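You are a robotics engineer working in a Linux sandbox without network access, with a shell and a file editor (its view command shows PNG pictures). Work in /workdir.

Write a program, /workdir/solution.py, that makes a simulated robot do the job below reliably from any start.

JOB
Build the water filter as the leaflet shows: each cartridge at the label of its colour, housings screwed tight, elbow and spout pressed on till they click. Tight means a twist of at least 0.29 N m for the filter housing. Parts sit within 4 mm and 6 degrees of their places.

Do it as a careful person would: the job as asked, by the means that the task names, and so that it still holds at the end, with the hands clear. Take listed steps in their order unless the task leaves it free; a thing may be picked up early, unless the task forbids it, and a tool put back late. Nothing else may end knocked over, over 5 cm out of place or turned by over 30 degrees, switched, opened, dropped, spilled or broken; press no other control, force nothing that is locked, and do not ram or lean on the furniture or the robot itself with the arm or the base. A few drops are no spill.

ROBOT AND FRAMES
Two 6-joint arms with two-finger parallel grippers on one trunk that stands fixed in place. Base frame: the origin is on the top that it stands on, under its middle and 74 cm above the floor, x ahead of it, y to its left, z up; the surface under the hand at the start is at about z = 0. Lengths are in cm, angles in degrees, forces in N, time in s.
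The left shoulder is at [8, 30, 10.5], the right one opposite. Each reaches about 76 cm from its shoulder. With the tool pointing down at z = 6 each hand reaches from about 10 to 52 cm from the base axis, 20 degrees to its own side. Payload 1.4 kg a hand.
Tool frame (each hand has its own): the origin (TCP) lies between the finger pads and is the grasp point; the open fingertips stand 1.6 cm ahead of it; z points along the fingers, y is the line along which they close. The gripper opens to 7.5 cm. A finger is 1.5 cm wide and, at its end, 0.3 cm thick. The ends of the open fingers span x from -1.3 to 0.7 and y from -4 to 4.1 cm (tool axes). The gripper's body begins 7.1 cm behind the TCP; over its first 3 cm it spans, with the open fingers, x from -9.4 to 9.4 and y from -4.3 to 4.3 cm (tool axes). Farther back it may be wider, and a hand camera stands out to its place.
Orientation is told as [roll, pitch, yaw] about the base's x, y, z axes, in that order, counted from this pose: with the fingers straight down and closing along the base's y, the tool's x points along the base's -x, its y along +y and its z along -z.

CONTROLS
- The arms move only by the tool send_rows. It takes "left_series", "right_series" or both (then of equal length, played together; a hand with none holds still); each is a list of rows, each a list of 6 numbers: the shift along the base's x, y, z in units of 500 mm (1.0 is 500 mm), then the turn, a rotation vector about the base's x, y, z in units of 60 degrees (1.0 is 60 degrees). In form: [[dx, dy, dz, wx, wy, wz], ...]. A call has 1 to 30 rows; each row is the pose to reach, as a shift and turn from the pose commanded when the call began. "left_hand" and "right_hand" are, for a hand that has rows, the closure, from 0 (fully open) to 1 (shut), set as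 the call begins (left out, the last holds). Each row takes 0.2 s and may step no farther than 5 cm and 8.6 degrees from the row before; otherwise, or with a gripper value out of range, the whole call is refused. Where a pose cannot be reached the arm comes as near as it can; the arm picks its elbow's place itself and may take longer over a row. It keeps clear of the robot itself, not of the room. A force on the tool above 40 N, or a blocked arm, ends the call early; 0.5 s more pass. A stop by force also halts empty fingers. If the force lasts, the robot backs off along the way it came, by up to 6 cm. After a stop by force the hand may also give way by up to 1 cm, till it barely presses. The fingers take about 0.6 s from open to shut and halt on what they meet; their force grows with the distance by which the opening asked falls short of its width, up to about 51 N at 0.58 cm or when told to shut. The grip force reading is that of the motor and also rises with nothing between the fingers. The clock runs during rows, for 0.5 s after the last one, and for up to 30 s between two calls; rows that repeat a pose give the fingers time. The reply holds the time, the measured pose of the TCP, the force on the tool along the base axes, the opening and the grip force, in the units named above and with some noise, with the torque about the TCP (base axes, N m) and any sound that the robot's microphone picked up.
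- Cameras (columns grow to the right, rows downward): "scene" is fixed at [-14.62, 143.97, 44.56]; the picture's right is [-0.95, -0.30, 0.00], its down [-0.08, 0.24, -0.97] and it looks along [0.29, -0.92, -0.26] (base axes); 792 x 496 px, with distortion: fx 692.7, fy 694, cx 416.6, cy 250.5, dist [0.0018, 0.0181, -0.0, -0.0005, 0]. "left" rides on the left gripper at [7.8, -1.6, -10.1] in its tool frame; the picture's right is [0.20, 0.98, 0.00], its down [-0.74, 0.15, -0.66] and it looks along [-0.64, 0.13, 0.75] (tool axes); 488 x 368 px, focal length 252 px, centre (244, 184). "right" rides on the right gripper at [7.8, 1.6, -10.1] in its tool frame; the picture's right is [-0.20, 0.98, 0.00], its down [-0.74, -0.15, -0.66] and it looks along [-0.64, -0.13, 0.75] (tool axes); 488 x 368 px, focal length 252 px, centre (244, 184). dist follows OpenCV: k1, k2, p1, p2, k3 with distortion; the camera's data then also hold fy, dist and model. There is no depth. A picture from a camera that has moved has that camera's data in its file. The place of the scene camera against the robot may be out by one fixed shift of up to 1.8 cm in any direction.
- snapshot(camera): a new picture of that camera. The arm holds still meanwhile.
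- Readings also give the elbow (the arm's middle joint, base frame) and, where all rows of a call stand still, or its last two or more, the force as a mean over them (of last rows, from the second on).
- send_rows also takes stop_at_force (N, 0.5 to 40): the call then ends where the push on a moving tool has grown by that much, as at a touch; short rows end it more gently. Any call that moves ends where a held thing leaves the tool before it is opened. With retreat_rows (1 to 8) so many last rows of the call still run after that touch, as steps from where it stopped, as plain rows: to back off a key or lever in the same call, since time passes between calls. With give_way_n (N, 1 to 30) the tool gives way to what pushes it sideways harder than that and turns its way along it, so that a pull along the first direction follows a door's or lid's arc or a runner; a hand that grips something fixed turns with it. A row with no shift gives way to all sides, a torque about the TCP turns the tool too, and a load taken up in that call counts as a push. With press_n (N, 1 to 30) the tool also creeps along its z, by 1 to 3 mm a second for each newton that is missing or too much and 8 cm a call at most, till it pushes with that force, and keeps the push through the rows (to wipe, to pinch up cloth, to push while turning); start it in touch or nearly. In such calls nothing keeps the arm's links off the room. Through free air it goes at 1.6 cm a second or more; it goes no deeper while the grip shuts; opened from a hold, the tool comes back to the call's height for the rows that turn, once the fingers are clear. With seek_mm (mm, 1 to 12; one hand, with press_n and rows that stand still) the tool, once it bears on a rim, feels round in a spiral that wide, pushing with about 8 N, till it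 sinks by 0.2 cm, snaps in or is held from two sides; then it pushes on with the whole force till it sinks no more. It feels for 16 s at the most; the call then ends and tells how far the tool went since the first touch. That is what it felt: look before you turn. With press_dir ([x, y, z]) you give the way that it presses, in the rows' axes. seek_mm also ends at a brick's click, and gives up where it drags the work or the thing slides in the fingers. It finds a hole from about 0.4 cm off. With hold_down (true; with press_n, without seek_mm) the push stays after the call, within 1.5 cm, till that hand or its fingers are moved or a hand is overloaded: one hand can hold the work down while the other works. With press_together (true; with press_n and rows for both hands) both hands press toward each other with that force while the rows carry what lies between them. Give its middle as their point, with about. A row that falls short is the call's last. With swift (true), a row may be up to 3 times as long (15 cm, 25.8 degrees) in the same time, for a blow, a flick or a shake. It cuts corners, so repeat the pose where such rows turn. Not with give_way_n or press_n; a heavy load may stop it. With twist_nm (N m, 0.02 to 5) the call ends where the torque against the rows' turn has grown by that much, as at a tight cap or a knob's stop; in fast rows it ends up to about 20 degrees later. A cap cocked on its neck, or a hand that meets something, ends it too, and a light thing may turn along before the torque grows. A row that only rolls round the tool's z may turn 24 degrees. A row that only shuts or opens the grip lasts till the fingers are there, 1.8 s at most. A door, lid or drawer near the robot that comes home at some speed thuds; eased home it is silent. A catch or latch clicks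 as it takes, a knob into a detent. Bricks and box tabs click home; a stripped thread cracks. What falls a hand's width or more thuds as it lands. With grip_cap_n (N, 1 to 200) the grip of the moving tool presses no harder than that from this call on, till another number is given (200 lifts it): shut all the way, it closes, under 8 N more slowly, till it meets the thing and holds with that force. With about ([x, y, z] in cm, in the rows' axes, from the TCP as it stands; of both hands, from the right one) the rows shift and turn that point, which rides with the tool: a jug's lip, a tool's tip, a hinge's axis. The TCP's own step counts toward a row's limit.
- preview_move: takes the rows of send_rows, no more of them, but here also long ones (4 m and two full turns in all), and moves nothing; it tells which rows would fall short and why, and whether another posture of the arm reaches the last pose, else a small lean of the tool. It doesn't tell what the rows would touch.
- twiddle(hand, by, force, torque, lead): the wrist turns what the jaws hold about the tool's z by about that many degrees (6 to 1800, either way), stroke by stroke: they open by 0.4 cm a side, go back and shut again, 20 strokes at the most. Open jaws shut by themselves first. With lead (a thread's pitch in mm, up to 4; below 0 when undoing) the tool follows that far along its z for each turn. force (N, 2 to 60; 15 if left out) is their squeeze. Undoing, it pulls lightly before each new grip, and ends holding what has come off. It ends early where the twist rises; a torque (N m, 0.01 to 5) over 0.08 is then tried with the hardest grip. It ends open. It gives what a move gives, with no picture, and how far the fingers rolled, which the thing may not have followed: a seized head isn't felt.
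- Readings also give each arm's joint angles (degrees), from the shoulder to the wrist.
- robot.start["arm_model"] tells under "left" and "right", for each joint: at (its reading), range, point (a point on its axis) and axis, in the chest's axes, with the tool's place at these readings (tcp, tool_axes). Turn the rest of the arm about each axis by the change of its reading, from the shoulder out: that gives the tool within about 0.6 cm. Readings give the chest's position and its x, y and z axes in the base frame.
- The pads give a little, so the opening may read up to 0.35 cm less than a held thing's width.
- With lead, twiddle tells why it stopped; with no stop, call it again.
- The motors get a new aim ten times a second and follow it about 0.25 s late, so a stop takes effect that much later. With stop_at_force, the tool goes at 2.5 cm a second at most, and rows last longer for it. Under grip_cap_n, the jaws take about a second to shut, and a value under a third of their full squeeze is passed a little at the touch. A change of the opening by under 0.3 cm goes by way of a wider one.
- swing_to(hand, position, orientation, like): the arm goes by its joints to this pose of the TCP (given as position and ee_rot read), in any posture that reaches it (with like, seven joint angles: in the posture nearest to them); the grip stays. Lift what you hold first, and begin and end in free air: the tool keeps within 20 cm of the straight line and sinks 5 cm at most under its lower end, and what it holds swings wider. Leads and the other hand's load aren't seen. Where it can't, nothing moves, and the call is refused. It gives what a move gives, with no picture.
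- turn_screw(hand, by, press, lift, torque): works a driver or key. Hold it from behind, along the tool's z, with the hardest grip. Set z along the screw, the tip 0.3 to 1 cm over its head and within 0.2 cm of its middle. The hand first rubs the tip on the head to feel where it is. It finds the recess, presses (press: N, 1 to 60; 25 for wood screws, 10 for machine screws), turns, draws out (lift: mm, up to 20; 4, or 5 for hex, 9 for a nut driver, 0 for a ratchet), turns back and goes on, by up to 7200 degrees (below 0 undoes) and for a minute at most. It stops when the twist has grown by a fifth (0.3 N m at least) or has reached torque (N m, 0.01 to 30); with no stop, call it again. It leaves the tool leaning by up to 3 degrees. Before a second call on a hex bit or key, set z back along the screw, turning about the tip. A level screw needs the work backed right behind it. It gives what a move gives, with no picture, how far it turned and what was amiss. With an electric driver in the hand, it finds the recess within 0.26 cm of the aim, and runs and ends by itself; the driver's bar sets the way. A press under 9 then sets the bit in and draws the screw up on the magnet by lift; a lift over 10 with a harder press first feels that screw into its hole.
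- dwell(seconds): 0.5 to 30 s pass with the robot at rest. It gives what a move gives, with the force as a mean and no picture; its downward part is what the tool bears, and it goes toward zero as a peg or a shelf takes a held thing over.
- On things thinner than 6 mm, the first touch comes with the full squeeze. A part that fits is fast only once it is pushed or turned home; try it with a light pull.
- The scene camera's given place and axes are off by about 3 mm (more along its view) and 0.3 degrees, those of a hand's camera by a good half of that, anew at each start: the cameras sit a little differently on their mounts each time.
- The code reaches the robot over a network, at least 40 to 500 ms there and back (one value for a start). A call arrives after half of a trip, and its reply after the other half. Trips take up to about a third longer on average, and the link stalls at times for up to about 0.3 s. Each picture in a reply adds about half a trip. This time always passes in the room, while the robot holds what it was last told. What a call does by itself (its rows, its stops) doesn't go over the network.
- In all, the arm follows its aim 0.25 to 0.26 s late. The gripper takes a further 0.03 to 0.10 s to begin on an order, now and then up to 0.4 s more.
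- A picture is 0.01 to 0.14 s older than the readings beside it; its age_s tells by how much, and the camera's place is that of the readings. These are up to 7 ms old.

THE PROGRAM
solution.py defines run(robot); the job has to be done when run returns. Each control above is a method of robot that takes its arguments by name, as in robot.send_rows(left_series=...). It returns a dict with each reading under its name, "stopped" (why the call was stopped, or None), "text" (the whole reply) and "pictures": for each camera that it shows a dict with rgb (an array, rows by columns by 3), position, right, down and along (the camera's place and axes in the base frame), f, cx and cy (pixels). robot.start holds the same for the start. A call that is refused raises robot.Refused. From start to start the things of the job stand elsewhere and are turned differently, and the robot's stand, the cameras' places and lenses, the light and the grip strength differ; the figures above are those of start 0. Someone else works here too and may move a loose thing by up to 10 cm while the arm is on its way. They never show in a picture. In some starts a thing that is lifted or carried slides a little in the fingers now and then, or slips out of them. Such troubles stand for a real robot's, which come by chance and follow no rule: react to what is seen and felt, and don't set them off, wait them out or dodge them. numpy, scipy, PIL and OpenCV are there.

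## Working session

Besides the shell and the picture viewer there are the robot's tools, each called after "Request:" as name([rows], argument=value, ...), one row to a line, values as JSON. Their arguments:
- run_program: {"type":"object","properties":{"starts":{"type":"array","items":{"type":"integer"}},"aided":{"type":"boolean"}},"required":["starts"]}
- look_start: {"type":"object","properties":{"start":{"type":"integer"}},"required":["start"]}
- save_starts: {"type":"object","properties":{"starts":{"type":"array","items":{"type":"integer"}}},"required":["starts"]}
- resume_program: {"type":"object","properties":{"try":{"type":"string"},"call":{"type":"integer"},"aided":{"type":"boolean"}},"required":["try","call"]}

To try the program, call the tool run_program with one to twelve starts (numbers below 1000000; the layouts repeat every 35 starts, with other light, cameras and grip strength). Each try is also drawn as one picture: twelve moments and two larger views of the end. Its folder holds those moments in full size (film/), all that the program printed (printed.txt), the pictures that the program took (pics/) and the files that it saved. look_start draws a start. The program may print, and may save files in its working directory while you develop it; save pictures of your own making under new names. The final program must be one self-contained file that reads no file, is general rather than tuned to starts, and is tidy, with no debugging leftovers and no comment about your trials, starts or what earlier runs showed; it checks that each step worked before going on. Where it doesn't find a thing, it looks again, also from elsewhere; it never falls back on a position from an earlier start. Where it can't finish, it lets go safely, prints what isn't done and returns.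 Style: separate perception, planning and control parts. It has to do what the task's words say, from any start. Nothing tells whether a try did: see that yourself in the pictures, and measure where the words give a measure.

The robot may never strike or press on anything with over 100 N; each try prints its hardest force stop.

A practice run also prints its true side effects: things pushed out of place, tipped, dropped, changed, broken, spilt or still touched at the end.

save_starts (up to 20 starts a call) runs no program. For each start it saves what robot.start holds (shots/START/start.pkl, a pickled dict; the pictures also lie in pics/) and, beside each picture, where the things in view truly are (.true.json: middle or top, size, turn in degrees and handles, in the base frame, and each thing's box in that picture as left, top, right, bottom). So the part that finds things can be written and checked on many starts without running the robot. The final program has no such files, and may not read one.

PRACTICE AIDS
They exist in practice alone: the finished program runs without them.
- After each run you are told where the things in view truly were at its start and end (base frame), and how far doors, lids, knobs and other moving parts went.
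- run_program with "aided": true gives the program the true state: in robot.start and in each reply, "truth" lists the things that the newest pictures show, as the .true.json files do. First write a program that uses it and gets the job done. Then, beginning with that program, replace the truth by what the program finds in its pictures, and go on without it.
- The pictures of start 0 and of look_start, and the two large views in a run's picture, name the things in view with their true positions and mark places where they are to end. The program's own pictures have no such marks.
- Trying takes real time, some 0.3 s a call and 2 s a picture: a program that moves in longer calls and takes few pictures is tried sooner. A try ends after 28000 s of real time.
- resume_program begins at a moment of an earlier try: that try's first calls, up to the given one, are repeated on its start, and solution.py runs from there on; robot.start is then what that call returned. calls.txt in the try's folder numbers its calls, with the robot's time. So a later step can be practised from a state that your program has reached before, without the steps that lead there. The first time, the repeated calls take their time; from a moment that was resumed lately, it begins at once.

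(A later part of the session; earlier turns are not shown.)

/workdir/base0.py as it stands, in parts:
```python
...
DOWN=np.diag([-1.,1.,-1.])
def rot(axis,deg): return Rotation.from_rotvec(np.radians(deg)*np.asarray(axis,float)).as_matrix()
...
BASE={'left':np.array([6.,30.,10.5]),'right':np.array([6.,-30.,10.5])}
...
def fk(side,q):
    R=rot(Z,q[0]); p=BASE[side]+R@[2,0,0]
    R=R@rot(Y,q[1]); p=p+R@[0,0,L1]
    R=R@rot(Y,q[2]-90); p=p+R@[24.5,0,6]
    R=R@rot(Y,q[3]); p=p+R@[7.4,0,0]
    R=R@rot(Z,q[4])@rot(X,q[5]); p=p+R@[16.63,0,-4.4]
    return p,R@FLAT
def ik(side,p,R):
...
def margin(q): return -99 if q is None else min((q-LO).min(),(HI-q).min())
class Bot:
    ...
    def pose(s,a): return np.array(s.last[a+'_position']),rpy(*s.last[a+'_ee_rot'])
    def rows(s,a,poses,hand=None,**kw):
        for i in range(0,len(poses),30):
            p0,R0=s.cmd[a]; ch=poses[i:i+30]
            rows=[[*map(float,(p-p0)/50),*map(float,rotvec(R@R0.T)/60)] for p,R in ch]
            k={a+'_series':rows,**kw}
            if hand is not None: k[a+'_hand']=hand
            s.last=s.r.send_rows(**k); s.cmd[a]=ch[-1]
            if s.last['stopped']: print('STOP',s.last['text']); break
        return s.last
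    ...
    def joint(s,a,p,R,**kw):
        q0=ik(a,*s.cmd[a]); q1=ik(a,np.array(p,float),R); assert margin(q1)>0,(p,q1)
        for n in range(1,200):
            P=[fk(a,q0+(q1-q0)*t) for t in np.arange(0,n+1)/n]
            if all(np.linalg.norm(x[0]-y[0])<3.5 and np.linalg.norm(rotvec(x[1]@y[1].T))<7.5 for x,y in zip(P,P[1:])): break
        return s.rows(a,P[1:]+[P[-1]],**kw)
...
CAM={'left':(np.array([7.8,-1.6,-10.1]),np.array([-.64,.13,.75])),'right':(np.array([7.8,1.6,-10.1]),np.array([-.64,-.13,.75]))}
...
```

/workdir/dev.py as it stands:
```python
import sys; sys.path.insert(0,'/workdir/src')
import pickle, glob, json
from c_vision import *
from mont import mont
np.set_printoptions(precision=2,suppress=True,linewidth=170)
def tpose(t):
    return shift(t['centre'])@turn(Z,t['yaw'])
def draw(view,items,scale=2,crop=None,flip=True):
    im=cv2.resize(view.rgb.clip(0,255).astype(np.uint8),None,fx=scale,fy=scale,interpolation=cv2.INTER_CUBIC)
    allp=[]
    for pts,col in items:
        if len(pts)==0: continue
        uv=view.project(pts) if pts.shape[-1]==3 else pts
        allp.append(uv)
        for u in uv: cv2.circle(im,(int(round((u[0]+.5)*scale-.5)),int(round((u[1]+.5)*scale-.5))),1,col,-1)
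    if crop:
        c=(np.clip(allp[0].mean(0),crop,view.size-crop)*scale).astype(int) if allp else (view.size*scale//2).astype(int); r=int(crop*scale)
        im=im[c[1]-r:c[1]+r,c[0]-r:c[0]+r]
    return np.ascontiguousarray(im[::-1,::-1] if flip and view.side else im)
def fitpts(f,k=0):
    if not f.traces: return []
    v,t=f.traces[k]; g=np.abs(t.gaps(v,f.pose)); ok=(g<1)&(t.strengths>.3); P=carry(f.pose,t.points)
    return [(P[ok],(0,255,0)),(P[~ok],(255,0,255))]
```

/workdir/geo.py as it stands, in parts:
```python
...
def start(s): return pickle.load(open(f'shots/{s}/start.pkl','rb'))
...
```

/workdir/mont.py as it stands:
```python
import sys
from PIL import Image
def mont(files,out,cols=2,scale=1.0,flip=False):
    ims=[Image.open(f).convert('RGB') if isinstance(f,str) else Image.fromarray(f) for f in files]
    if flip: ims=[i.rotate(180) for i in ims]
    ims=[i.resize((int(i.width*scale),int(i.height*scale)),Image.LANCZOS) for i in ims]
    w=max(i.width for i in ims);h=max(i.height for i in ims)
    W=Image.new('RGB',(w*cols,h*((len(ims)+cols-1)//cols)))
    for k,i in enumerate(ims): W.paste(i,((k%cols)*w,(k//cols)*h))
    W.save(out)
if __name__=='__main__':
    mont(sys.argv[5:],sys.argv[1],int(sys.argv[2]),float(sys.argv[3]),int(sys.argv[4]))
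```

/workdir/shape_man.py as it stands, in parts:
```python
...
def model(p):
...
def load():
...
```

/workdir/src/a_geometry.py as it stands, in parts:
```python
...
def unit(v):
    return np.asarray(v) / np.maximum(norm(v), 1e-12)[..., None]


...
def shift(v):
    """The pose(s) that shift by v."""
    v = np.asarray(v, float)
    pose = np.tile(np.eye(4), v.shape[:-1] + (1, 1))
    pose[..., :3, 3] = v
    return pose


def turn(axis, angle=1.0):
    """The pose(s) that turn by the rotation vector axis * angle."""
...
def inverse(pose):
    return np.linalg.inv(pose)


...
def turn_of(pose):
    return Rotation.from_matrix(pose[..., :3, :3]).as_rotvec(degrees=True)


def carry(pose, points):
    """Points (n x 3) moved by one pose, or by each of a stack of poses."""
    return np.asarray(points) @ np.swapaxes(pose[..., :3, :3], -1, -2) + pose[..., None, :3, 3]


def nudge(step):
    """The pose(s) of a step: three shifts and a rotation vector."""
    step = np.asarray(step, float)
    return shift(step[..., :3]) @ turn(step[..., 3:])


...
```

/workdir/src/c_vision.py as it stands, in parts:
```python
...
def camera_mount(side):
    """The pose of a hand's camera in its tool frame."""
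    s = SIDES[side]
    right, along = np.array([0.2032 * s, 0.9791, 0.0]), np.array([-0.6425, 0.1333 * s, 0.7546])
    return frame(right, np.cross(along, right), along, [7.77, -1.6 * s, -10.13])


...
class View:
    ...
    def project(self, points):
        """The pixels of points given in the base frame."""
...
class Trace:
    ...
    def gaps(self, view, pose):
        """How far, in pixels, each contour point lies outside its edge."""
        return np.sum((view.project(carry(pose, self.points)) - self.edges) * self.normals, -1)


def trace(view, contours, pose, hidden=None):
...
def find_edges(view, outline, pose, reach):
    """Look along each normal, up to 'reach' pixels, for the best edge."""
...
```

View /workdir/v/a.png

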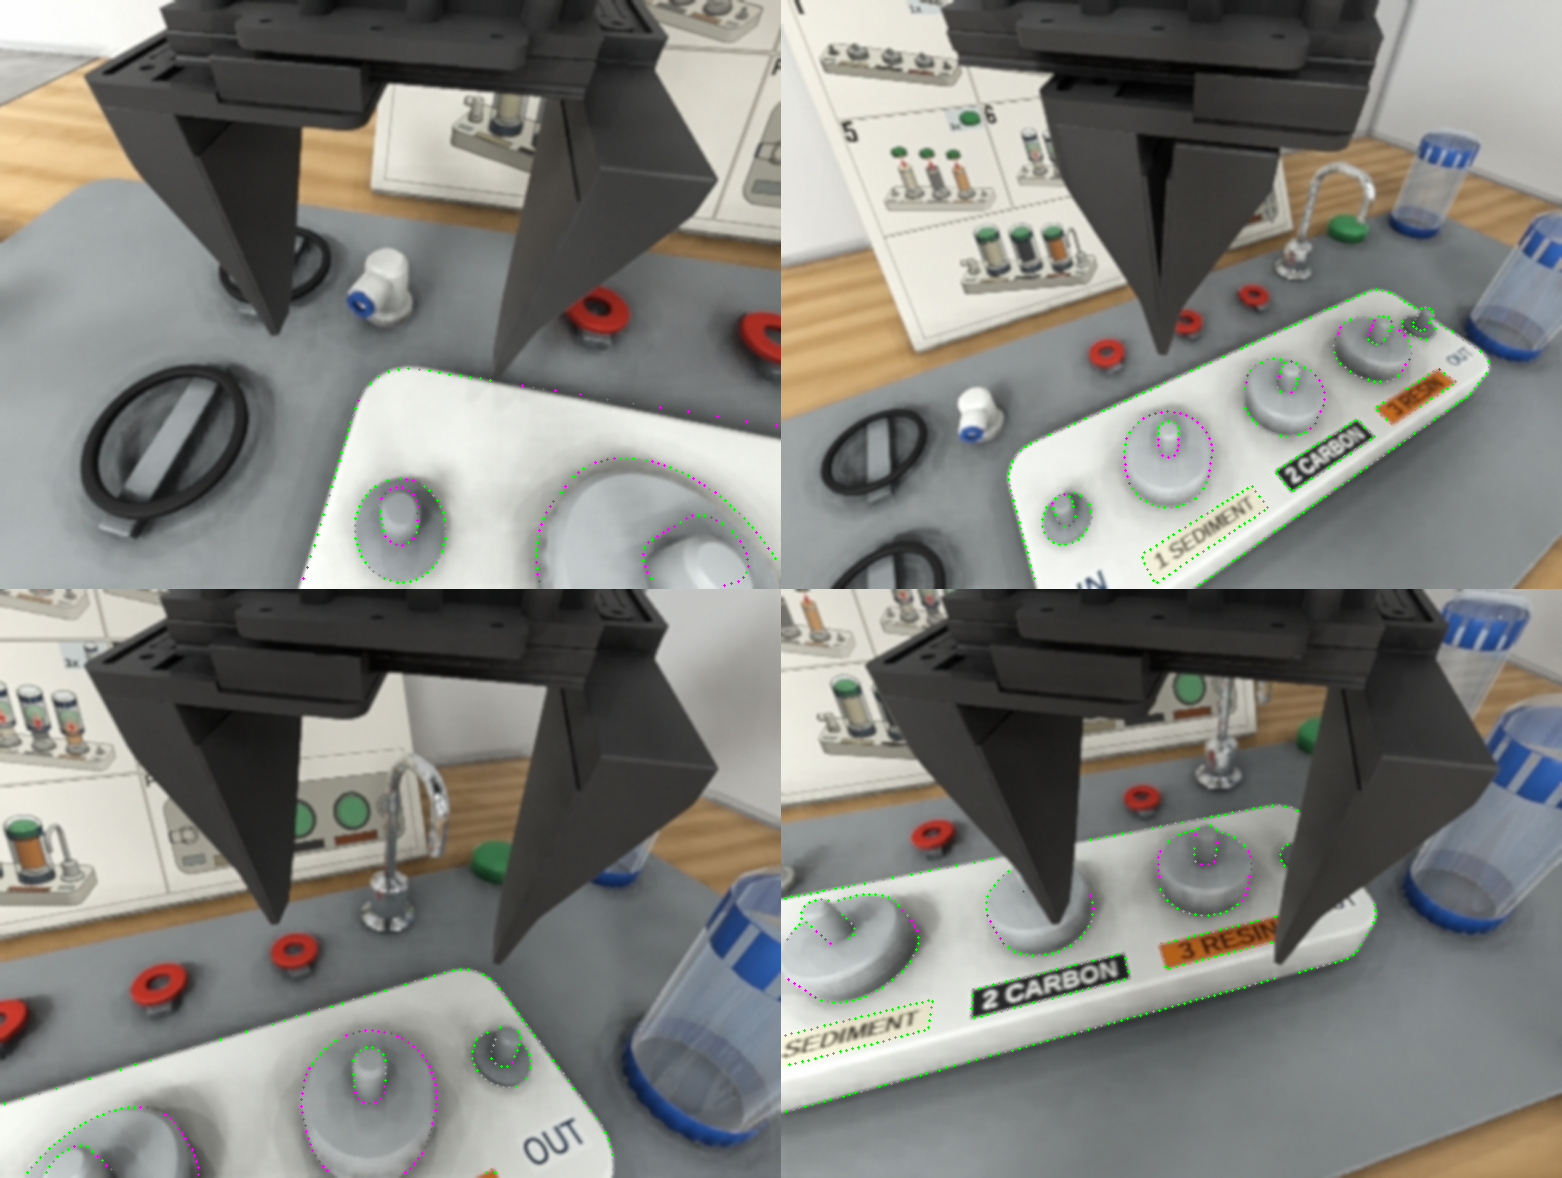

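```bash
cd /workdir
cat > t2.py <<'E'
from shape_man import *
import base0 as b0
L=load(); p,F=pickle.load(open('manposes.pkl','rb'))
last=None
for (v,T,f,d),r in zip(L,F):
    if not r or r[1]<.7 or 'read' not in d or v.side!='left' or 'start10' in f: continue
    T=T@shift([0,0,-.1])
    tool=v.pose@inverse(camera_mount(v.side)); true=T@inverse(r[0])@tool
    q=b0.ik(v.side,tool[:3,3],tool[:3,:3]); qt=b0.ik(v.side,true[:3,3],true[:3,:3]); qc=b0.ik(v.side,*d['cmd'][v.side])
    if f!=last: print(f); last=f
    print(q.round(0),'dq',qt-q,'dp',true[:3,3]-tool[:3,3],'trk',q-qc)
E
python3 t2.py
```

```text
runs/004_start0/data.pkl
[ 15. -22. 104.  86.  -0.  -0.] dq [ 0.48 -1.23  0.86 -0.71  0.25 -1.35] dp [-0.15  0.07 -0.05] trk [ 0.02  0.42 -0.12 -0.11 -0.24 -0.02]
[-25. -21. 104.  86.  -0.   0.] dq [-0.99 -1.33  0.77 -0.44  1.2  -2.84] dp [-0.27 -0.04  0.01] trk [ 0.18  0.52 -0.41  0.18 -0.33  0.1 ]
[-60. -22. 104.  86.  -0.   0.] dq [-1.96 -1.14  0.82 -0.47  1.71 -3.78] dp [-0.4  -0.   -0.06] trk [ 0.17  0.23 -0.39  0.2  -0.23  0.05]
[ -0.  -0.  92.  84. -21.  76.] dq [ 0.17 -1.54  1.52 -0.79  0.88 -1.5 ] dp [-0.47  0.32 -0.02] trk [-0.36  0.18 -0.47  0.33  0.07 -0.65]
[-12.   1.  92.  79.  -5.  31.] dq [-0.26 -1.69  1.62 -1.07  0.91 -2.15] dp [-0.37  0.08  0.04] trk [ 0.11 -0.35 -0.1   0.08 -0.43  0.22]
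[-17.  -3.  97.  73. -21.  54.] dq [-0.05 -1.68  1.62 -0.85  1.17 -2.03] dp [-0.42  0.37 -0.02] trk [-0.27  0.63 -0.46  0.39  0.42 -0.59]
[-19. -12. 104.  69. -15.  36.] dq [-0.34 -1.72  1.37 -0.63  1.22 -2.12] dp [-0.44  0.23  0.01] trk [-0.11  0.41 -0.48  0.53 -0.31  0.03]
[-13.   6.  84.  85. -25.  78.] dq [-0.11 -1.54  1.78 -1.02  1.09 -1.76] dp [-0.42  0.34 -0.07] trk [-0.36 -0.4   0.65 -0.29 -0.06 -0.2 ]
[-33. -20. 107.  73.   9. -24.] dq [-1.27 -1.11  0.59 -0.27  1.42 -3.01] dp [-0.23 -0.17  0.13] trk [-0.03  0.06 -0.13  0.29 -0.44  0.  ]
[-33. -16. 108.  77.  20. -61.] dq [-1.03 -0.82  0.45 -0.36  1.05 -2.72] dp [ 0.01 -0.22  0.14] trk [ 0.11 -0.33 -0.2  -0.29 -0.59  0.26]
[-33.  -9.  96.  83.  13. -51.] dq [-1.19 -0.82  0.63 -0.56  1.16 -2.9 ] dp [-0.06 -0.29  0.05] trk [ 0.01 -0.36  0.38  0.05  0.06 -0.04]
[-39. -29. 117.  70.  19. -39.] dq [-1.46 -0.95  0.59 -0.15  1.49 -3.18] dp [-0.15 -0.18  0.07] trk [ 0.09  0.32 -0.56  0.52 -0.58 -0.64]
[-18.   6.  85.  82. -15.  68.] dq [-0.28 -1.65  1.84 -1.09  1.07 -1.92] dp [-0.43  0.27 -0.  ] trk [-0.48 -0.34  0.01 -0.04  0.4  -0.48]
[-19.   0.  93.  77.  -8.  35.] dq [-0.32 -1.53  1.38 -0.89  1.08 -2.2 ] dp [-0.34  0.14  0.08] trk [ 0.19  0.77 -0.6   0.57 -0.47  0.48]
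[-31.  -7.  98.  83.  17. -71.] dq [-0.72 -1.34  1.37 -1.22  1.17 -2.57] dp [ 0.08 -0.07 -0.04] trk [ 0.    0.43 -0.22 -0.3  -0.32  0.19]
runs/004_start2/data.pkl
[-25. -22. 104.  86.  -0.   1.] dq [-1.48 -4.41  1.64 -1.92 -2.17 -3.29] dp [-0.88 -1.02  0.47] trk [ 0.22 -0.07 -0.27 -0.14 -0.35  0.65]
[-60. -23. 105.  86.  -0.   1.] dq [-5.18 -3.03  1.02 -2.39 -1.13 -6.87] dp [-1.93 -1.27  0.39] trk [ 0.24 -0.57  0.62  0.21 -0.34  0.56]
[-30.  -1.  81.  86.  15. 100.] dq [-1.28 -4.52  3.23 -3.08 -2.01 -2.95] dp [-1.14 -0.69  0.6 ] trk [-0.24 -0.56  0.87  0.3  -0.46 -0.23]
[ 35.  -0.  80.  86.  15. 100.] dq [ 4.18 -4.03  2.53 -4.43 -4.31  2.08] dp [-0.8   0.78  0.74] trk [-0.2  -0.13  0.27  0.23  0.29 -0.26]
[ -5.   1.  80.  86. -15. -99.] dq [ 0.29 -4.4   2.9  -3.58 -2.03 -1.59] dp [-0.37 -0.32  1.48] trk [ 0.4   0.59 -0.43  0.21  0.33  0.76]
[-56. -41. 120.  84.  19. -48.] dq [-10.05  -2.73  -0.23   1.23   0.4  -11.8 ] dp [-1.99 -1.48  0.55] trk [-0.03  0.29 -0.49 -0.45 -0.15  0.16]
[-33. -30. 112.  82.   0.   1.] dq [-3.5  -4.45  1.23 -1.51 -1.11 -4.93] dp [-1.15 -1.14  0.5 ] trk [-0.07 -0.37  0.8   0.48  0.37 -0.26]
[-29. -14. 104.  84.  -6.  44.] dq [-1.28 -4.9   2.85 -3.   -2.17 -2.97] dp [-0.94 -0.9   0.25] trk [-0.1  -0.11  0.4  -0.    0.49 -0.13]
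[-14. -56. 125.  81.  -9.  17.] dq [-1.2  -5.71 -0.5   0.42 -1.72 -2.57] dp [-1.09 -0.62  0.91] trk [ 0.08  0.58 -0.45 -0.46  0.37  0.34]
[-25. -36. 117.  77.  -8.  19.] dq [-2.02 -5.09  1.24 -1.34 -1.36 -3.6 ] dp [-1.02 -0.81  0.68] trk [ 0.38 -0.16  0.77  0.44  0.04  0.24]
[-60. -20. 111.  84.  21. -76.] dq [-5.21 -2.07  0.76 -0.91 -2.02 -7.58] dp [-1.84 -1.68  0.25] trk [ 0.24 -0.08  0.45 -0.33 -0.25  0.47]
[-53.  -8.  98.  79.  13. -48.] dq [-3.75 -3.06  2.05 -2.5  -1.5  -5.43] dp [-1.7  -1.61  0.37] trk [-0.09 -0.21  0.48  0.52  0.3  -0.04]
[-25.  -6.  98.  81. -17.  66.] dq [-0.58 -4.75  3.41 -3.61 -2.05 -2.28] dp [-0.74 -0.68  0.5 ] trk [-0.23  0.01 -0.08 -0.13  0.48 -0.23]
[-18. -15. 105.  83. -17.  67.] dq [-0.22 -5.1   2.77 -2.81 -2.06 -1.94] dp [-0.69 -0.56  0.56] trk [-0.09  0.26 -0.5  -0.31  0.24 -0.22]
[-40.  -8. 100.  81.   4. -30.] dq [-2.32 -3.8   2.38 -2.85 -2.1  -4.3 ] dp [-1.13 -1.39  0.38] trk [ 0.35 -0.41  0.76  0.03 -0.48  0.43]
[-16. -26. 111.  82. -14.  48.] dq [-0.42 -5.35  2.01 -1.93 -1.96 -2.05] dp [-0.78 -0.61  0.56] trk [-0.57  0.33 -0.49 -0.37  0.75 -0.68]
[-32. -35. 118.  79.   2.  -5.] dq [-4.15 -4.69  1.03 -0.98 -0.71 -5.62] dp [-1.22 -1.14  0.56] trk [ 0.18  0.07 -0.48  0.3  -0.33  0.38]
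runs/004_start21/data.pkl
[ 15. -22. 104.  86.  -0.   0.] dq [-0.04 -1.71  0.52 -0.23  0.43 -0.68] dp [-0.33 -0.03  0.21] trk [ 0.35  0.07 -0.18 -0.31 -0.37  0.47]
[-25. -22. 104.  86.  -0.   0.] dq [-1.51 -1.06  0.14 -0.03  0.95 -2.01] dp [-0.31 -0.19  0.2 ] trk [ 0.19 -0.15  0.03 -0.19 -0.23  0.46]
[-60. -22. 104.  86.  -0.   0.] dq [-2.3  -0.27 -0.07 -0.25  1.3  -2.73] dp [-0.38 -0.31  0.1 ] trk [ 0.12 -0.17  0.21 -0.05 -0.23  0.33]
[-30.  -1.  81.  86.  15. 100.] dq [-1.76 -6.92  6.72 -3.9   1.47 -2.44] dp [-1.69  0.43  0.49] trk [-0.29 -0.81  1.16 -0.19 -0.35 -0.31]
[ 35.  -0.  80.  86.  15. 100.] dq [ 0.85 -1.15  0.19 -0.63 -0.15  0.35] dp [-0.41  0.22  0.54] trk [ 0.02 -0.43  0.5  -0.13  0.23  0.05]
[-41.   0.  93.  72.  -8.  27.] dq [-1.23 -1.04  1.12 -1.16  1.36 -1.62] dp [-0.28 -0.2   0.  ] trk [ 0.14 -0.43 -0.1   0.14 -0.31 -0.45]
[-49.  -0.  86.  83.   4. -19.] dq [-1.43 -0.69  0.58 -0.57  0.96 -1.89] dp [-0.39 -0.34  0.05] trk [ 0.16  0.07  0.87 -0.48 -0.18  0.53]
[-57. -16. 107.  66.  11. -23.] dq [-1.98 -0.45  0.2  -0.03  1.41 -2.23] dp [-0.51 -0.32  0.11] trk [ 0.23 -0.07  0.05  0.01 -0.34  0.42]
[-29.  -4.  95.  84.   2. -17.] dq [-1.34 -1.13  0.75 -0.66  0.81 -1.68] dp [-0.29 -0.32  0.08] trk [-0.1  -0.54  0.72 -0.28  0.11 -0.34]
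[-25. -35. 116.  73.  -5.  10.] dq [-1.67 -1.46  0.33  0.02  1.29 -1.68] dp [-0.39 -0.07  0.19] trk [-0.33  0.06 -0.3   0.37  0.32 -0.29]
[-31. -14. 106.  72.  -7.  23.] dq [-1.09 -1.34  0.74 -0.55  1.32 -1.54] dp [-0.27 -0.03  0.16] trk [ 0.26 -0.62  0.98  0.18  0.26 -0.36]
[-64.  -0.  92.  82.  21. -72.] dq [-1.73 -0.13  0.22 -0.28  0.69 -2.31] dp [-0.52 -0.52 -0.01] trk [ 0.17 -0.54  0.74 -0.46 -0.35  0.26]
[-22.  -7.  97.  80. -16.  57.] dq [-0.96 -1.52  1.15 -1.09  1.08 -1.23] dp [-0.24 -0.06  0.1 ] trk [-0.24  0.23 -0.09  0.05  0.36 -0.29]
[-47. -30. 115.  68.   6. -12.] dq [-2.32 -0.96  0.24  0.08  1.63 -2.37] dp [-0.47 -0.21  0.18] trk [ 0.6   0.05 -0.22  0.28 -0.75  0.61]
[-34.   4.  87.  79. -18.  61.] dq [-1.27 -1.2   1.25 -1.41  1.41 -1.61] dp [-0.26 -0.21  0.03] trk [-0.22 -0.73  0.81 -0.28  0.27 -0.36]
[-38.   4.  90.  76. -11.  45.] dq [-1.01 -0.88  0.88 -1.    1.26 -1.44] dp [-0.19 -0.15  0.05] trk [ 0.05 -0.01  0.18  0.06 -0.2   0.43]
[-30. -14. 102.  78.  -4.  13.] dq [-1.54 -1.16  0.57 -0.46  1.08 -1.64] dp [-0.35 -0.25  0.15] trk [-0.21  0.35 -0.44 -0.12 -0.41  0.72]
```

```bash
cd /workdir; cat > t3.py <<'E'
from shape_man import *
import base0 as b0
L=load(); p,F=pickle.load(open('manposes.pkl','rb'))
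def frames(side,q):
    T=shift(b0.BASE[side]); P=[];A=[]
    for ax,a,off in zip((Z,Y,Y,Y,Z,X),q-[0,0,90,0,0,0],([2,0,0],[0,0,26.4],[24.5,0,6],[7.4,0,0],[0,0,0],[16.63,0,-4.4])):
        P.append(T[:3,3]);A.append(T[:3,:3]@ax); T=T@turn(ax,a)@shift(off)
    return np.array(P),np.array(A)
def cols(side,q,tool,trk):
    P,A=frames(side,q); t=tool[:3,3]; k=np.pi/180
    r=lambda a,p: np.r_[np.cross(a,t-p)*k,a]
    J=np.array([r(a,p) for a,p in zip(A,P)])
    com=[(P[1]+P[2])/2,(P[2]+P[3])/2,(P[3]+P[4])/2,P[4]+6*tool[:3,2]]; m=[1.3,.9,.5,.9]; first=[1,2,3,5]
    tau=np.array([sum(np.cross(c-P[j],[0,0,-mm*.098])@A[j] for c,mm,f in zip(com,m,first) if f>=j) for j in range(6)])
    b=b0.BASE[side]*[1,1,0]
    return dict(bt=[np.r_[a,0,0,0] for a in np.eye(3)],br=[r(a,b) for a in np.eye(3)[:2]],j=J*2,tt=[np.r_[a,0,0,0]*.3 for a in tool[:3,:3].T],tr=[np.r_[0,0,0,a]*2 for a in tool[:3,:3].T],g=(J*tau[:,None])[1:4]*.3,gs=(J*np.tanh(tau/.02)[:,None])[1:]*.3,bl=J*np.tanh(trk/.15)[:,None]*.3,sc=J*(q-[0,0,90,70,0,0])[:,None]*.01,wr=[np.r_[0,0,0,a]*3 for a in np.eye(3)],
      ll=[np.r_[unit(P[i+1]-P[i]),0,0,0]*.3 for i in (0,1,2,3)])
G={}
for (v,T,f,d),r in zip(L,F):
    if not r or r[1]<.75 or 'read' not in d or 'start10' in f: continue
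    T=T@shift([0,0,-.1])
    tool=v.pose@inverse(camera_mount(v.side)); true=T@inverse(r[0])@tool
    q=b0.ik(v.side,tool[:3,3],tool[:3,:3]); qc=b0.ik(v.side,*d['cmd'][v.side])
    err=lambda t: np.r_[t[:3,3]-tool[:3,3],turn_of(t@inverse(tool))]
    e=err(true); M=np.array([err(T@inverse(r[0]@nudge(s))@tool)-e for s in np.eye(6)*.01]).T/.01
    cov=M@np.linalg.inv(r[2])@M.T+np.diag([.02]*3+[.05]*3)**2
    G.setdefault((f,v.side),[]).append((cols(v.side,q,tool,q-qc),e,np.linalg.cholesky(np.linalg.inv(cov)).T,q,tool))
for k,g in G.items():
    if k[1]!='left': continue
    print(k,len(g))
    if 'start2/' in k[0]:
        for c,e,W,q,tool in g: print(q.round(),e,tool[:3,:3].T@e[3:])
    for S in (['j','tt'],['j','tt','tr'],['bt','br','j','tt'],['bt','br','j','tt','tr'],['bt','br','j','tt','g'],['bt','br','j','tt','gs'],['bt','br','j','tt','bl'],['bt','br','j','tt','sc'],['bt','br','j','tt','ll'],['bt','wr','tt']):
        A=[np.vstack([c[s] for s in S]).T for c,*_ in g]; n=A[0].shape[1]; R=[]
        for o in range(len(g)):
            AA=np.vstack([x[2]@a for i,(a,x) in enumerate(zip(A,g)) if i!=o]+[np.eye(n)]); bb=np.concatenate([x[2]@x[1] for i,x in enumerate(g) if i!=o]+[np.zeros(n)])
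            th=np.linalg.lstsq(AA,bb,rcond=None)[0]; R.append(g[o][1]-A[o]@th)
        print('  ',S,1.48*np.median(np.abs(R),0),th if len(S)==4 or S[-1] in('g','bl','gs') else '')
E
python3 t3.py
```

```text
('runs/004_start0/data.pkl', 'left') 15
   ['j', 'tt'] [0.07 0.09 0.13 0.15 0.21 0.18] 
   ['j', 'tt', 'tr'] [0.08 0.08 0.1  0.14 0.47 0.12] 
   ['bt', 'br', 'j', 'tt'] [0.04 0.07 0.06 0.16 0.11 0.13] [-0.1   0.17 -0.52 -0.06 -0.45 -0.22  0.02 -0.05 -0.24  0.5  -1.14  0.29 -0.68 -1.28]
   ['bt', 'br', 'j', 'tt', 'tr'] [0.05 0.07 0.07 0.1  0.26 0.13] 
   ['bt', 'br', 'j', 'tt', 'g'] [0.04 0.09 0.04 0.15 0.14 0.16] [-0.05  0.15 -0.6   0.02 -0.45 -0.18 -0.15 -0.26 -0.17  0.45 -1.11  0.26 -0.64 -1.43  0.18  0.33 -0.77]
   ['bt', 'br', 'j', 'tt', 'gs'] [0.03 0.06 0.07 0.12 0.09 0.15] [-0.08  0.15 -0.6  -0.13 -0.59 -0.2   0.07 -0.13 -0.13  0.48 -1.12  0.11 -0.69 -1.17  0.01 -0.02 -0.02  0.36 -0.  ]
   ['bt', 'br', 'j', 'tt', 'bl'] [0.05 0.1  0.06 0.14 0.08 0.13] [-0.1   0.15 -0.61 -0.04 -0.47 -0.18  0.05 -0.07 -0.23  0.48 -1.11  0.27 -0.75 -1.54  0.24 -0.03  0.05 -0.07 -0.01  0.  ]
   ['bt', 'br', 'j', 'tt', 'sc'] [0.03 0.07 0.05 0.08 0.09 0.09] 
   ['bt', 'br', 'j', 'tt', 'll'] [0.02 0.09 0.05 0.09 0.11 0.15] 
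   ['bt', 'wr', 'tt'] [0.22 0.12 0.08 0.64 0.53 0.18] 
('runs/004_start2/data.pkl', 'left') 16
[-25. -22. 104.  86.  -0.   1.] [-0.88 -1.02  0.47 -4.64 -2.89  1.15] [ 2.63 -4.61 -1.74]
[-60. -23. 105.  86.  -0.   1.] [-1.93 -1.27  0.39 -5.07  0.45  1.22] [ 2.59 -4.19 -1.76]
[-30.  -1.  81.  86.  15. 100.] [-1.14 -0.69  0.6  -4.92 -2.95  0.95] [-4.83 -1.67 -2.77]
[ 35.  -0.  80.  86.  15. 100.] [-0.8   0.78  0.74  0.43 -6.49  1.  ] [-5.35 -2.15 -3.17]
[-56. -41. 120.  84.  19. -48.] [-1.99 -1.48  0.55 -6.29 -0.08  0.73] [ 5.37 -0.67 -3.29]
[-33. -30. 112.  82.   0.   1.] [-1.15 -1.14  0.5  -4.77 -2.42  0.85] [ 2.34 -4.63 -1.56]
[-29. -14. 104.  84.  -6.  44.] [-0.94 -0.9   0.25 -4.57 -2.8   1.28] [-1.49 -5.19 -1.07]
[-14. -56. 125.  81.  -9.  17.] [-1.09 -0.62  0.91 -4.05 -4.48 -0.  ] [ 0.82 -5.96 -0.56]
[-25. -36. 117.  77.  -8.  19.] [-1.02 -0.81  0.68 -4.48 -2.94  0.64] [ 0.65 -5.27 -0.96]
[-60. -20. 111.  84.  21. -76.] [-1.84 -1.68  0.25 -5.56  0.24  1.66] [ 4.26  1.85 -3.49]
[-53.  -8.  98.  79.  13. -48.] [-1.7  -1.61  0.37 -5.31 -0.57  1.12] [ 4.72 -0.87 -2.59]
[-25.  -6.  98.  81. -17.  66.] [-0.74 -0.68  0.5  -4.01 -2.79  1.2 ] [-3.2  -3.87 -0.21]
[-18. -15. 105.  83. -17.  67.] [-0.69 -0.56  0.56 -3.68 -3.55  1.22] [-3.54 -3.88 -0.13]
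[-40.  -8. 100.  81.   4. -30.] [-1.13 -1.39  0.38 -5.02 -1.56  1.59] [ 4.4  -2.43 -2.21]
[-16. -26. 111.  82. -14.  48.] [-0.78 -0.61  0.56 -3.66 -3.89  0.96] [-2.24 -4.93 -0.32]
[-32. -35. 118.  79.   2.  -5.] [-1.22 -1.14  0.56 -4.92 -2.42  0.83] [ 2.87 -4.36 -1.85]
   ['j', 'tt'] [0.51 0.29 0.47 0.85 0.75 0.37] 
   ['j', 'tt', 'tr'] [0.34 0.32 0.46 0.59 0.5  0.21] 
   ['bt', 'br', 'j', 'tt'] [0.07 0.1  0.05 0.22 0.23 0.14] [-1.82  0.66 -0.36  0.42 -0.43  0.28 -0.07 -0.08 -2.12 -1.59 -0.62  0.41 -0.32 -2.03]
   ['bt', 'br', 'j', 'tt', 'tr'] [0.06 0.09 0.06 0.23 0.29 0.13] 
   ['bt', 'br', 'j', 'tt', 'g'] [0.09 0.06 0.07 0.17 0.26 0.12] [-1.74  0.57 -0.72  0.43 -0.33  0.28 -0.18 -1.06 -1.7  -1.57 -0.62  0.49 -0.28 -2.2   0.19  0.89 -1.29]
   ['bt', 'br', 'j', 'tt', 'gs'] [0.06 0.08 0.06 0.21 0.23 0.15] [-1.77  0.61 -0.47  0.48 -0.38  0.31 -0.24 -0.34 -1.79 -1.61 -0.59  0.44 -0.31 -1.62  0.83 -0.05 -0.27  0.28 -0.  ]
   ['bt', 'br', 'j', 'tt', 'bl'] [0.04 0.05 0.11 0.1  0.19 0.07] [-1.78  0.64 -0.36  0.44 -0.4   0.27 -0.08 -0.16 -2.04 -1.58 -0.64  0.52 -0.38 -1.93  0.4  -0.47 -0.04  0.    0.2  -0.1 ]
   ['bt', 'br', 'j', 'tt', 'sc'] [0.09 0.04 0.06 0.2  0.35 0.15] 
   ['bt', 'br', 'j', 'tt', 'll'] [0.06 0.1  0.05 0.23 0.24 0.13] 
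   ['bt', 'wr', 'tt'] [0.57 0.29 0.56 1.49 1.25 0.26] 
('runs/004_start21/data.pkl', 'left') 14
   ['j', 'tt'] [0.25 0.16 0.12 0.29 0.65 0.28] 
   ['j', 'tt', 'tr'] [0.19 0.12 0.16 0.24 0.33 0.24] 
   ['bt', 'br', 'j', 'tt'] [0.06 0.04 0.03 0.12 0.17 0.18] [-0.38  0.05 -0.58  0.3  -0.48 -0.04  0.21 -0.34 -0.25  0.1  -0.3   0.33 -0.   -1.63]
   ['bt', 'br', 'j', 'tt', 'tr'] [0.06 0.05 0.04 0.13 0.15 0.19] 
   ['bt', 'br', 'j', 'tt', 'g'] [0.06 0.06 0.04 0.13 0.15 0.18] [-0.38  0.04 -0.59  0.3  -0.45 -0.04  0.16 -0.44 -0.24  0.11 -0.31  0.34  0.01 -1.61  0.06  0.14 -0.02]
   ['bt', 'br', 'j', 'tt', 'gs'] [0.06 0.04 0.03 0.13 0.15 0.18] [-0.37  0.05 -0.57  0.27 -0.52 -0.04  0.2  -0.4  -0.16  0.11 -0.31  0.3  -0.03 -1.3   0.03 -0.06 -0.02  0.28 -0.  ]
   ['bt', 'br', 'j', 'tt', 'bl'] [0.03 0.04 0.05 0.19 0.16 0.09] [-0.36  0.04 -0.56  0.24 -0.55 -0.05  0.28 -0.38 -0.24  0.11 -0.3   0.45 -0.07 -1.55  0.51  0.06  0.05 -0.01  0.25  0.11]
   ['bt', 'br', 'j', 'tt', 'sc'] [0.05 0.03 0.04 0.13 0.17 0.22] 
   ['bt', 'br', 'j', 'tt', 'll'] [0.06 0.06 0.05 0.14 0.18 0.18] 
   ['bt', 'wr', 'tt'] [0.1  0.18 0.19 0.43 0.24 0.17] 
```

```bash
cd /workdir; cat > t4.py <<'E'
from shape_man import *
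L=load(); p,F=pickle.load(open('manposes.pkl','rb')); C=model(p)
G={}
for (v,T,f,d),r in zip(L,F):
    if r and r[1]>.75 and 'read' in d: G.setdefault((f,v.side),[]).append((v,r[0]))
probes=nudge(np.vstack([np.zeros(6),.01*np.eye(6)]))
for k,g in G.items():
    H=np.zeros((5,5)); b=np.zeros(5)
    for v,T in g:
        t=trace(v,C[:9],T); find_edges(v,t,T,2); Gp=t.gaps(v,T@probes); r=Gp[0]; Jp=(Gp[1:]-r).T/.01
        u=v.project(carry(T,t.points))-v.centre; n=t.normals
        Js=np.column_stack([(u*n).sum(1)*.01,n[:,0],n[:,1],(u*n).sum(1)*(u**2).sum(1)/252**2*.01,u[:,1]*n[:,1]*.01])
        w=t.weights*t.strengths/(1+(r/.5)**2)/.09
        A=np.linalg.inv(Jp.T*w@Jp); B=Js.T*w@Jp
        H+=Js.T*w@Js-B@A@B.T; b+=Js.T*w@r-B@A@(Jp.T*w@r)
    print(k,len(g),-np.linalg.solve(H,b),np.sqrt(np.diag(np.linalg.inv(H))))
E
python3 t4.py
```

```text
('runs/004_start0/data.pkl', 'left') 15 [ 0.62  0.19  1.65  0.04 -0.25] [0.2  0.18 0.88 0.08 0.14]
('runs/004_start0/data.pkl', 'right') 3 [ 4.01 -2.83 21.31 -2.28 -3.09] [1.63 2.23 6.19 1.15 0.86]
('runs/004_start10/data.pkl', 'left') 17 [-0.39 -0.32 -0.43 -0.09  0.05] [0.19 0.2  0.66 0.06 0.1 ]
('runs/004_start10/data.pkl', 'right') 13 [ 0.61 -0.79  5.09 -0.04 -0.12] [0.36 0.43 1.09 0.17 0.24]
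('runs/004_start2/data.pkl', 'left') 16 [ 0.52 -0.56  1.62  0.04 -0.26] [0.16 0.2  0.63 0.07 0.11]
('runs/004_start2/data.pkl', 'right') 4 [ 2.7  -2.48  8.69 -1.01  0.09] [1.14 1.46 4.86 0.62 0.71]
('runs/004_start21/data.pkl', 'left') 14 [ 0.38 -0.12  1.36  0.06 -0.4 ] [0.19 0.19 0.73 0.06 0.12]
('runs/004_start21/data.pkl', 'right') 16 [-0.23 -1.61 -2.9  -0.15  0.87] [0.17 0.43 0.71 0.12 0.16]
```

```bash
cd /workdir
cat > e3.py <<'E'
def run(robot):
    b=Bot(robot); rng=np.random.default_rng(int(abs(robot.start['left_position'][2]*1000)))
    data=[]; fr=[]
    def rec(a,tag,cam=None):
        d=robot.snapshot(camera=cam or a)
        data.append(dict(tag=tag,arm=a,cam=cam or a,read={k:v for k,v in b.last.items() if k!='pictures'},cmd=dict(b.cmd),pic=d['pictures'][cam or a],truth=d['truth']))
        return d['truth']
    home={a:np.array([0,-15,85,85,0,0.]) for a in BASE}
    for a in BASE:
        q=ik(a,*b.cmd[a]); q[1]-=15; q[2]-=12
        b.joint(a,*fk(a,q)); b.joint(a,*fk(a,home[a]))
    a='left'
    def go(tag,qs):
        b.rows(a,[fk(a,q) for q in qs]); fr.append((tag,np.array(qs),{k:v for k,v in b.last.items() if k not in('pictures','truth','text')}))
    q0=np.array([-15,8,85,77,0,10.]); b.joint(a,*fk(a,q0))
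    for k in list(np.arange(0,2.1,.25))+list(np.arange(1.75,-1.1,-.25))+list(np.arange(-.75,1.1,.25)): go('ramp',[q0+k*np.array([1,1,-1,1,1,1])])
    for i in range(3): go('still',[fr[-1][1][-1]]*5)
    for i in range(5):
        t=q0+rng.normal(0,1,6); go('step',[t]); go('dither',[t+s*np.array([.6,1,-1,1,1,1]) for s in (1.5,-1.3,1.1,-.9,.7,-.5,.3,0)])
    for i in range(5):
        t=q0+rng.normal(0,1,6); go('dither2',[t+s*np.array([.6,1,-1,1,1,1]) for s in np.repeat((1.1,-.95,.8,-.65,.5,-.35,0),2)])
    b.joint(a,*fk(a,home[a]),hand=1.0)
    b.joint(a,*fk(a,np.array([-25,-15,95,85,0,0.])))
    T=rec(a,'x')+robot.start['truth']; seen=set()
    y0=[t for t in T if 'seal' in t['name']][0]['centre'][1]-23.5
    for a in BASE:
        for t in T:
            c=np.array(t['centre']); side='left' if c[1]>-3 else 'right'
            if side!=a or t['name'] in seen or 'manif' in t['name'] or c[0]<20: continue
            seen.add(t['name']); n=0
            for tries in range(3000):
                d=c-BASE[a]
                yaw=np.degrees(np.arctan2(d[1],d[0]))+rng.uniform(-110,110); tilt=rng.uniform(-35,25)
                R=rot(Z,yaw)@rot(Y,-tilt)@DOWN
                p=c-R@(CAM[a][0]+rng.uniform(19,29)*np.array([-.4,0,.92])); q=ik(a,p,R)
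                if margin(q)<3 or p[2]<15.5 or p[0]>44 or np.hypot(*p[:2])<20 or abs(q[0])>60 or q[2]>130 or p[1]<y0-42: continue
                q0=ik(a,*b.cmd[a])
                if min(fk(a,q0+(q-q0)*s)[0][2] for s in np.linspace(0,1,9))<15: continue
                b.joint(a,p,R,hand=1.0); T+=rec(a,t['name']); n+=1
                if n==4: break
        b.joint(a,*fk(a,home[a]))
    pickle.dump(data,open('data.pkl','wb')); pickle.dump(fr,open('fr.pkl','wb'))
E
sed -i "s/if s.last\['stopped'\]: print('STOP',s.last\['text'\]); break/if s.last['stopped']: print('STOP',s.last['stopped']); s.cmd[a]=s.pose(a); break/" base0.py; cat base0.py e3.py > solution.py
```

```text
(no output)
```

Request:
run_program(starts=[35,23,34], aided=true)

```text
start 35: the program ran to its end; ended at 167 s after 129 calls; force stops 0; side effects: none; picture: runs/005_start35/film.png
truly, at the start (base frame, cm): filter manifold middle [33.5, 16.0, 4.1], turned -90.0 degrees; housing seal middle [25.5, 39.5, 1.7], turned -90.0 degrees; cartridge washer middle [45.0, 23.5, 1.6], turned -90.0 degrees; centring cap middle [12.3, 20.2, 0.9], turned 179.0 degrees; housing seal middle [35.0, 39.5, 1.7], turned -90.0 degrees; cartridge washer middle [45.0, 16.0, 1.6], turned -90.0 degrees; centring cap middle [29.3, -21.7, 1.6], turned 90.0 degrees; housing seal middle [44.5, 39.5, 1.7], turned -90.0 degrees; cartridge washer middle [45.0, 8.5, 1.6], turned -90.0 degrees; orange filter cartridge middle [25.7, 56.6, 4.7], turned -173.0 degrees; centring cap middle [49.6, -9.5, 1.6], turned 101.0 degrees; filter housing middle [17.3, -8.6, 6.1], turned -75.0 degrees; filter housing middle [30.6, -7.7, 6.4], turned 26.0 degrees; filter housing middle [46.7, -18.2, 6.4], turned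 -147.0 degrees; inlet elbow middle [43.0, 33.4, 2.4], turned -17.0 degrees; swan-neck spout middle [45.0, 1.5, 7.1], turned -90.0 degrees
truly, at the end (base frame, cm): filter manifold middle [33.5, 16.0, 4.1], turned -90.0 degrees; housing seal middle [25.5, 39.5, 1.7], turned -90.0 degrees; cartridge washer middle [45.0, 23.5, 1.6], turned -90.0 degrees; cream filter cartridge middle [32.8, 55.4, 4.7], turned 103.0 degrees; centring cap middle [12.3, 20.2, 0.9], turned 179.0 degrees; housing seal middle [35.0, 39.5, 1.7], turned -90.0 degrees; cartridge washer middle [45.0, 16.0, 1.6], turned -90.0 degrees; black filter cartridge middle [41.7, 63.4, 1.9], turned 0.0 degrees; centring cap middle [29.3, -21.7, 1.6], turned 90.0 degrees; housing seal middle [44.5, 39.5, 1.7], turned -90.0 degrees; cartridge washer middle [45.0, 8.5, 1.6], turned -90.0 degrees; orange filter cartridge middle [25.7, 56.6, 4.7], turned -173.0 degrees; centring cap middle [49.6, -9.5, 1.6], turned 101.0 degrees; filter housing middle [17.3, -8.6, 6.1], turned -75.0 degrees; filter housing middle [30.6, -7.7, 6.4], turned 26.0 degrees; filter housing middle [46.7, -18.2, 6.4], turned -147.0 degrees

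start 23: the program ran to its end; ended at 166 s after 113 calls; force stops 0; side effects: none; picture: runs/005_start23/film.png
truly, at the start (base frame, cm): filter manifold middle [33.5, 16.0, 4.1], turned -90.0 degrees; housing seal middle [25.5, 39.5, 1.7], turned -90.0 degrees; cartridge washer middle [45.0, 23.5, 1.6], turned -90.0 degrees; cream filter cartridge middle [36.4, 54.4, 4.7], turned -179.0 degrees; centring cap middle [29.8, -18.7, 1.6], turned 138.0 degrees; housing seal middle [35.0, 39.5, 1.7], turned -90.0 degrees; cartridge washer middle [45.0, 16.0, 1.6], turned -90.0 degrees; black filter cartridge middle [48.0, 52.2, 4.7], turned 164.0 degrees; centring cap middle [22.9, 14.0, 1.6], turned 81.0 degrees; housing seal middle [44.5, 39.5, 1.7], turned -90.0 degrees; cartridge washer middle [45.0, 8.5, 1.6], turned -90.0 degrees; orange filter cartridge middle [28.2, 48.9, 4.7], turned 164.0 degrees; centring cap middle [56.9, -9.6, 0.9], turned -157.0 degrees; filter housing middle [22.5, -21.6, 6.4], turned -89.0 degrees; filter housing middle [34.4, -6.1, 6.4], turned 93.0 degrees; filter housing middle [42.8, -15.1, 6.4], turned -40.0 degrees
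truly, at the end (base frame, cm): filter manifold middle [33.5, 16.0, 4.1], turned -90.0 degrees; housing seal middle [25.5, 39.5, 1.7], turned -90.0 degrees; cartridge washer middle [45.0, 23.5, 1.6], turned -90.0 degrees; cream filter cartridge middle [36.4, 54.4, 4.7], turned -179.0 degrees; centring cap middle [29.8, -18.7, 1.6], turned 138.0 degrees; housing seal middle [35.0, 39.5, 1.7], turned -90.0 degrees; cartridge washer middle [45.0, 16.0, 1.6], turned -90.0 degrees; black filter cartridge middle [48.0, 52.2, 4.7], turned 164.0 degrees; centring cap middle [22.9, 14.0, 1.6], turned 81.0 degrees; housing seal middle [44.5, 39.5, 1.7], turned -90.0 degrees; cartridge washer middle [45.0, 8.5, 1.6], turned -90.0 degrees; orange filter cartridge middle [28.2, 48.9, 4.7], turned 164.0 degrees; centring cap middle [56.9, -9.6, 0.9], turned -157.0 degrees; filter housing middle [22.5, -21.6, 6.4], turned -89.0 degrees; filter housing middle [34.4, -6.1, 6.4], turned 93.0 degrees; filter housing middle [42.8, -15.1, 6.4], turned -40.0 degrees

start 34: the program ran to its end; ended at 191 s after 137 calls; force stops 0; side effects: none; picture: runs/005_start34/film.png
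truly, at the start (base frame, cm): filter manifold middle [33.5, 16.0, 4.1], turned -90.0 degrees; housing seal middle [25.5, 39.5, 1.7], turned -90.0 degrees; cartridge washer middle [45.0, 23.5, 1.6], turned -90.0 degrees; cream filter cartridge middle [39.5, 51.8, 4.7], turned 177.0 degrees; centring cap middle [32.9, -7.8, 1.6], turned -36.0 degrees; housing seal middle [35.0, 39.5, 1.7], turned -90.0 degrees; cartridge washer middle [45.0, 16.0, 1.6], turned -90.0 degrees; black filter cartridge middle [34.8, 63.0, 1.9], turned -2.0 degrees; centring cap middle [10.1, 12.7, 0.9], turned -1.0 degrees; housing seal middle [44.5, 39.5, 1.7], turned -90.0 degrees; cartridge washer middle [45.0, 8.5, 1.6], turned -90.0 degrees; centring cap middle [60.1, -13.5, 0.9], turned 23.0 degrees; filter housing middle [14.6, -11.9, 5.7], turned -37.0 degrees; filter housing middle [33.3, -17.6, 6.4], turned 72.0 degrees; filter housing middle [42.5, -18.3, 6.4], turned 96.0 degrees; inlet elbow middle [48.9, 31.4, 2.4], turned 49.0 degrees
truly, at the end (base frame, cm): filter manifold middle [33.5, 16.0, 4.1], turned -90.0 degrees; housing seal middle [25.5, 39.5, 1.7], turned -90.0 degrees; cartridge washer middle [45.0, 23.5, 1.6], turned -90.0 degrees; cream filter cartridge middle [39.5, 51.8, 4.7], turned 177.0 degrees; centring cap middle [32.9, -7.8, 1.6], turned -36.0 degrees; housing seal middle [35.0, 39.5, 1.7], turned -90.0 degrees; cartridge washer middle [45.0, 16.0, 1.6], turned -90.0 degrees; black filter cartridge middle [34.8, 63.0, 1.9], turned -2.0 degrees; centring cap middle [10.1, 12.7, 0.9], turned -1.0 degrees; housing seal middle [44.5, 39.5, 1.7], turned -90.0 degrees; cartridge washer middle [45.0, 8.5, 1.6], turned -90.0 degrees; orange filter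 cartridge middle [28.9, 49.6, 4.7], turned 165.0 degrees; centring cap middle [60.1, -13.5, 0.9], turned 23.0 degrees; filter housing middle [14.6, -11.9, 5.7], turned -37.0 degrees; filter housing middle [33.3, -17.6, 6.4], turned 72.0 degrees; filter housing middle [42.5, -18.3, 6.4], turned 96.0 degrees
```

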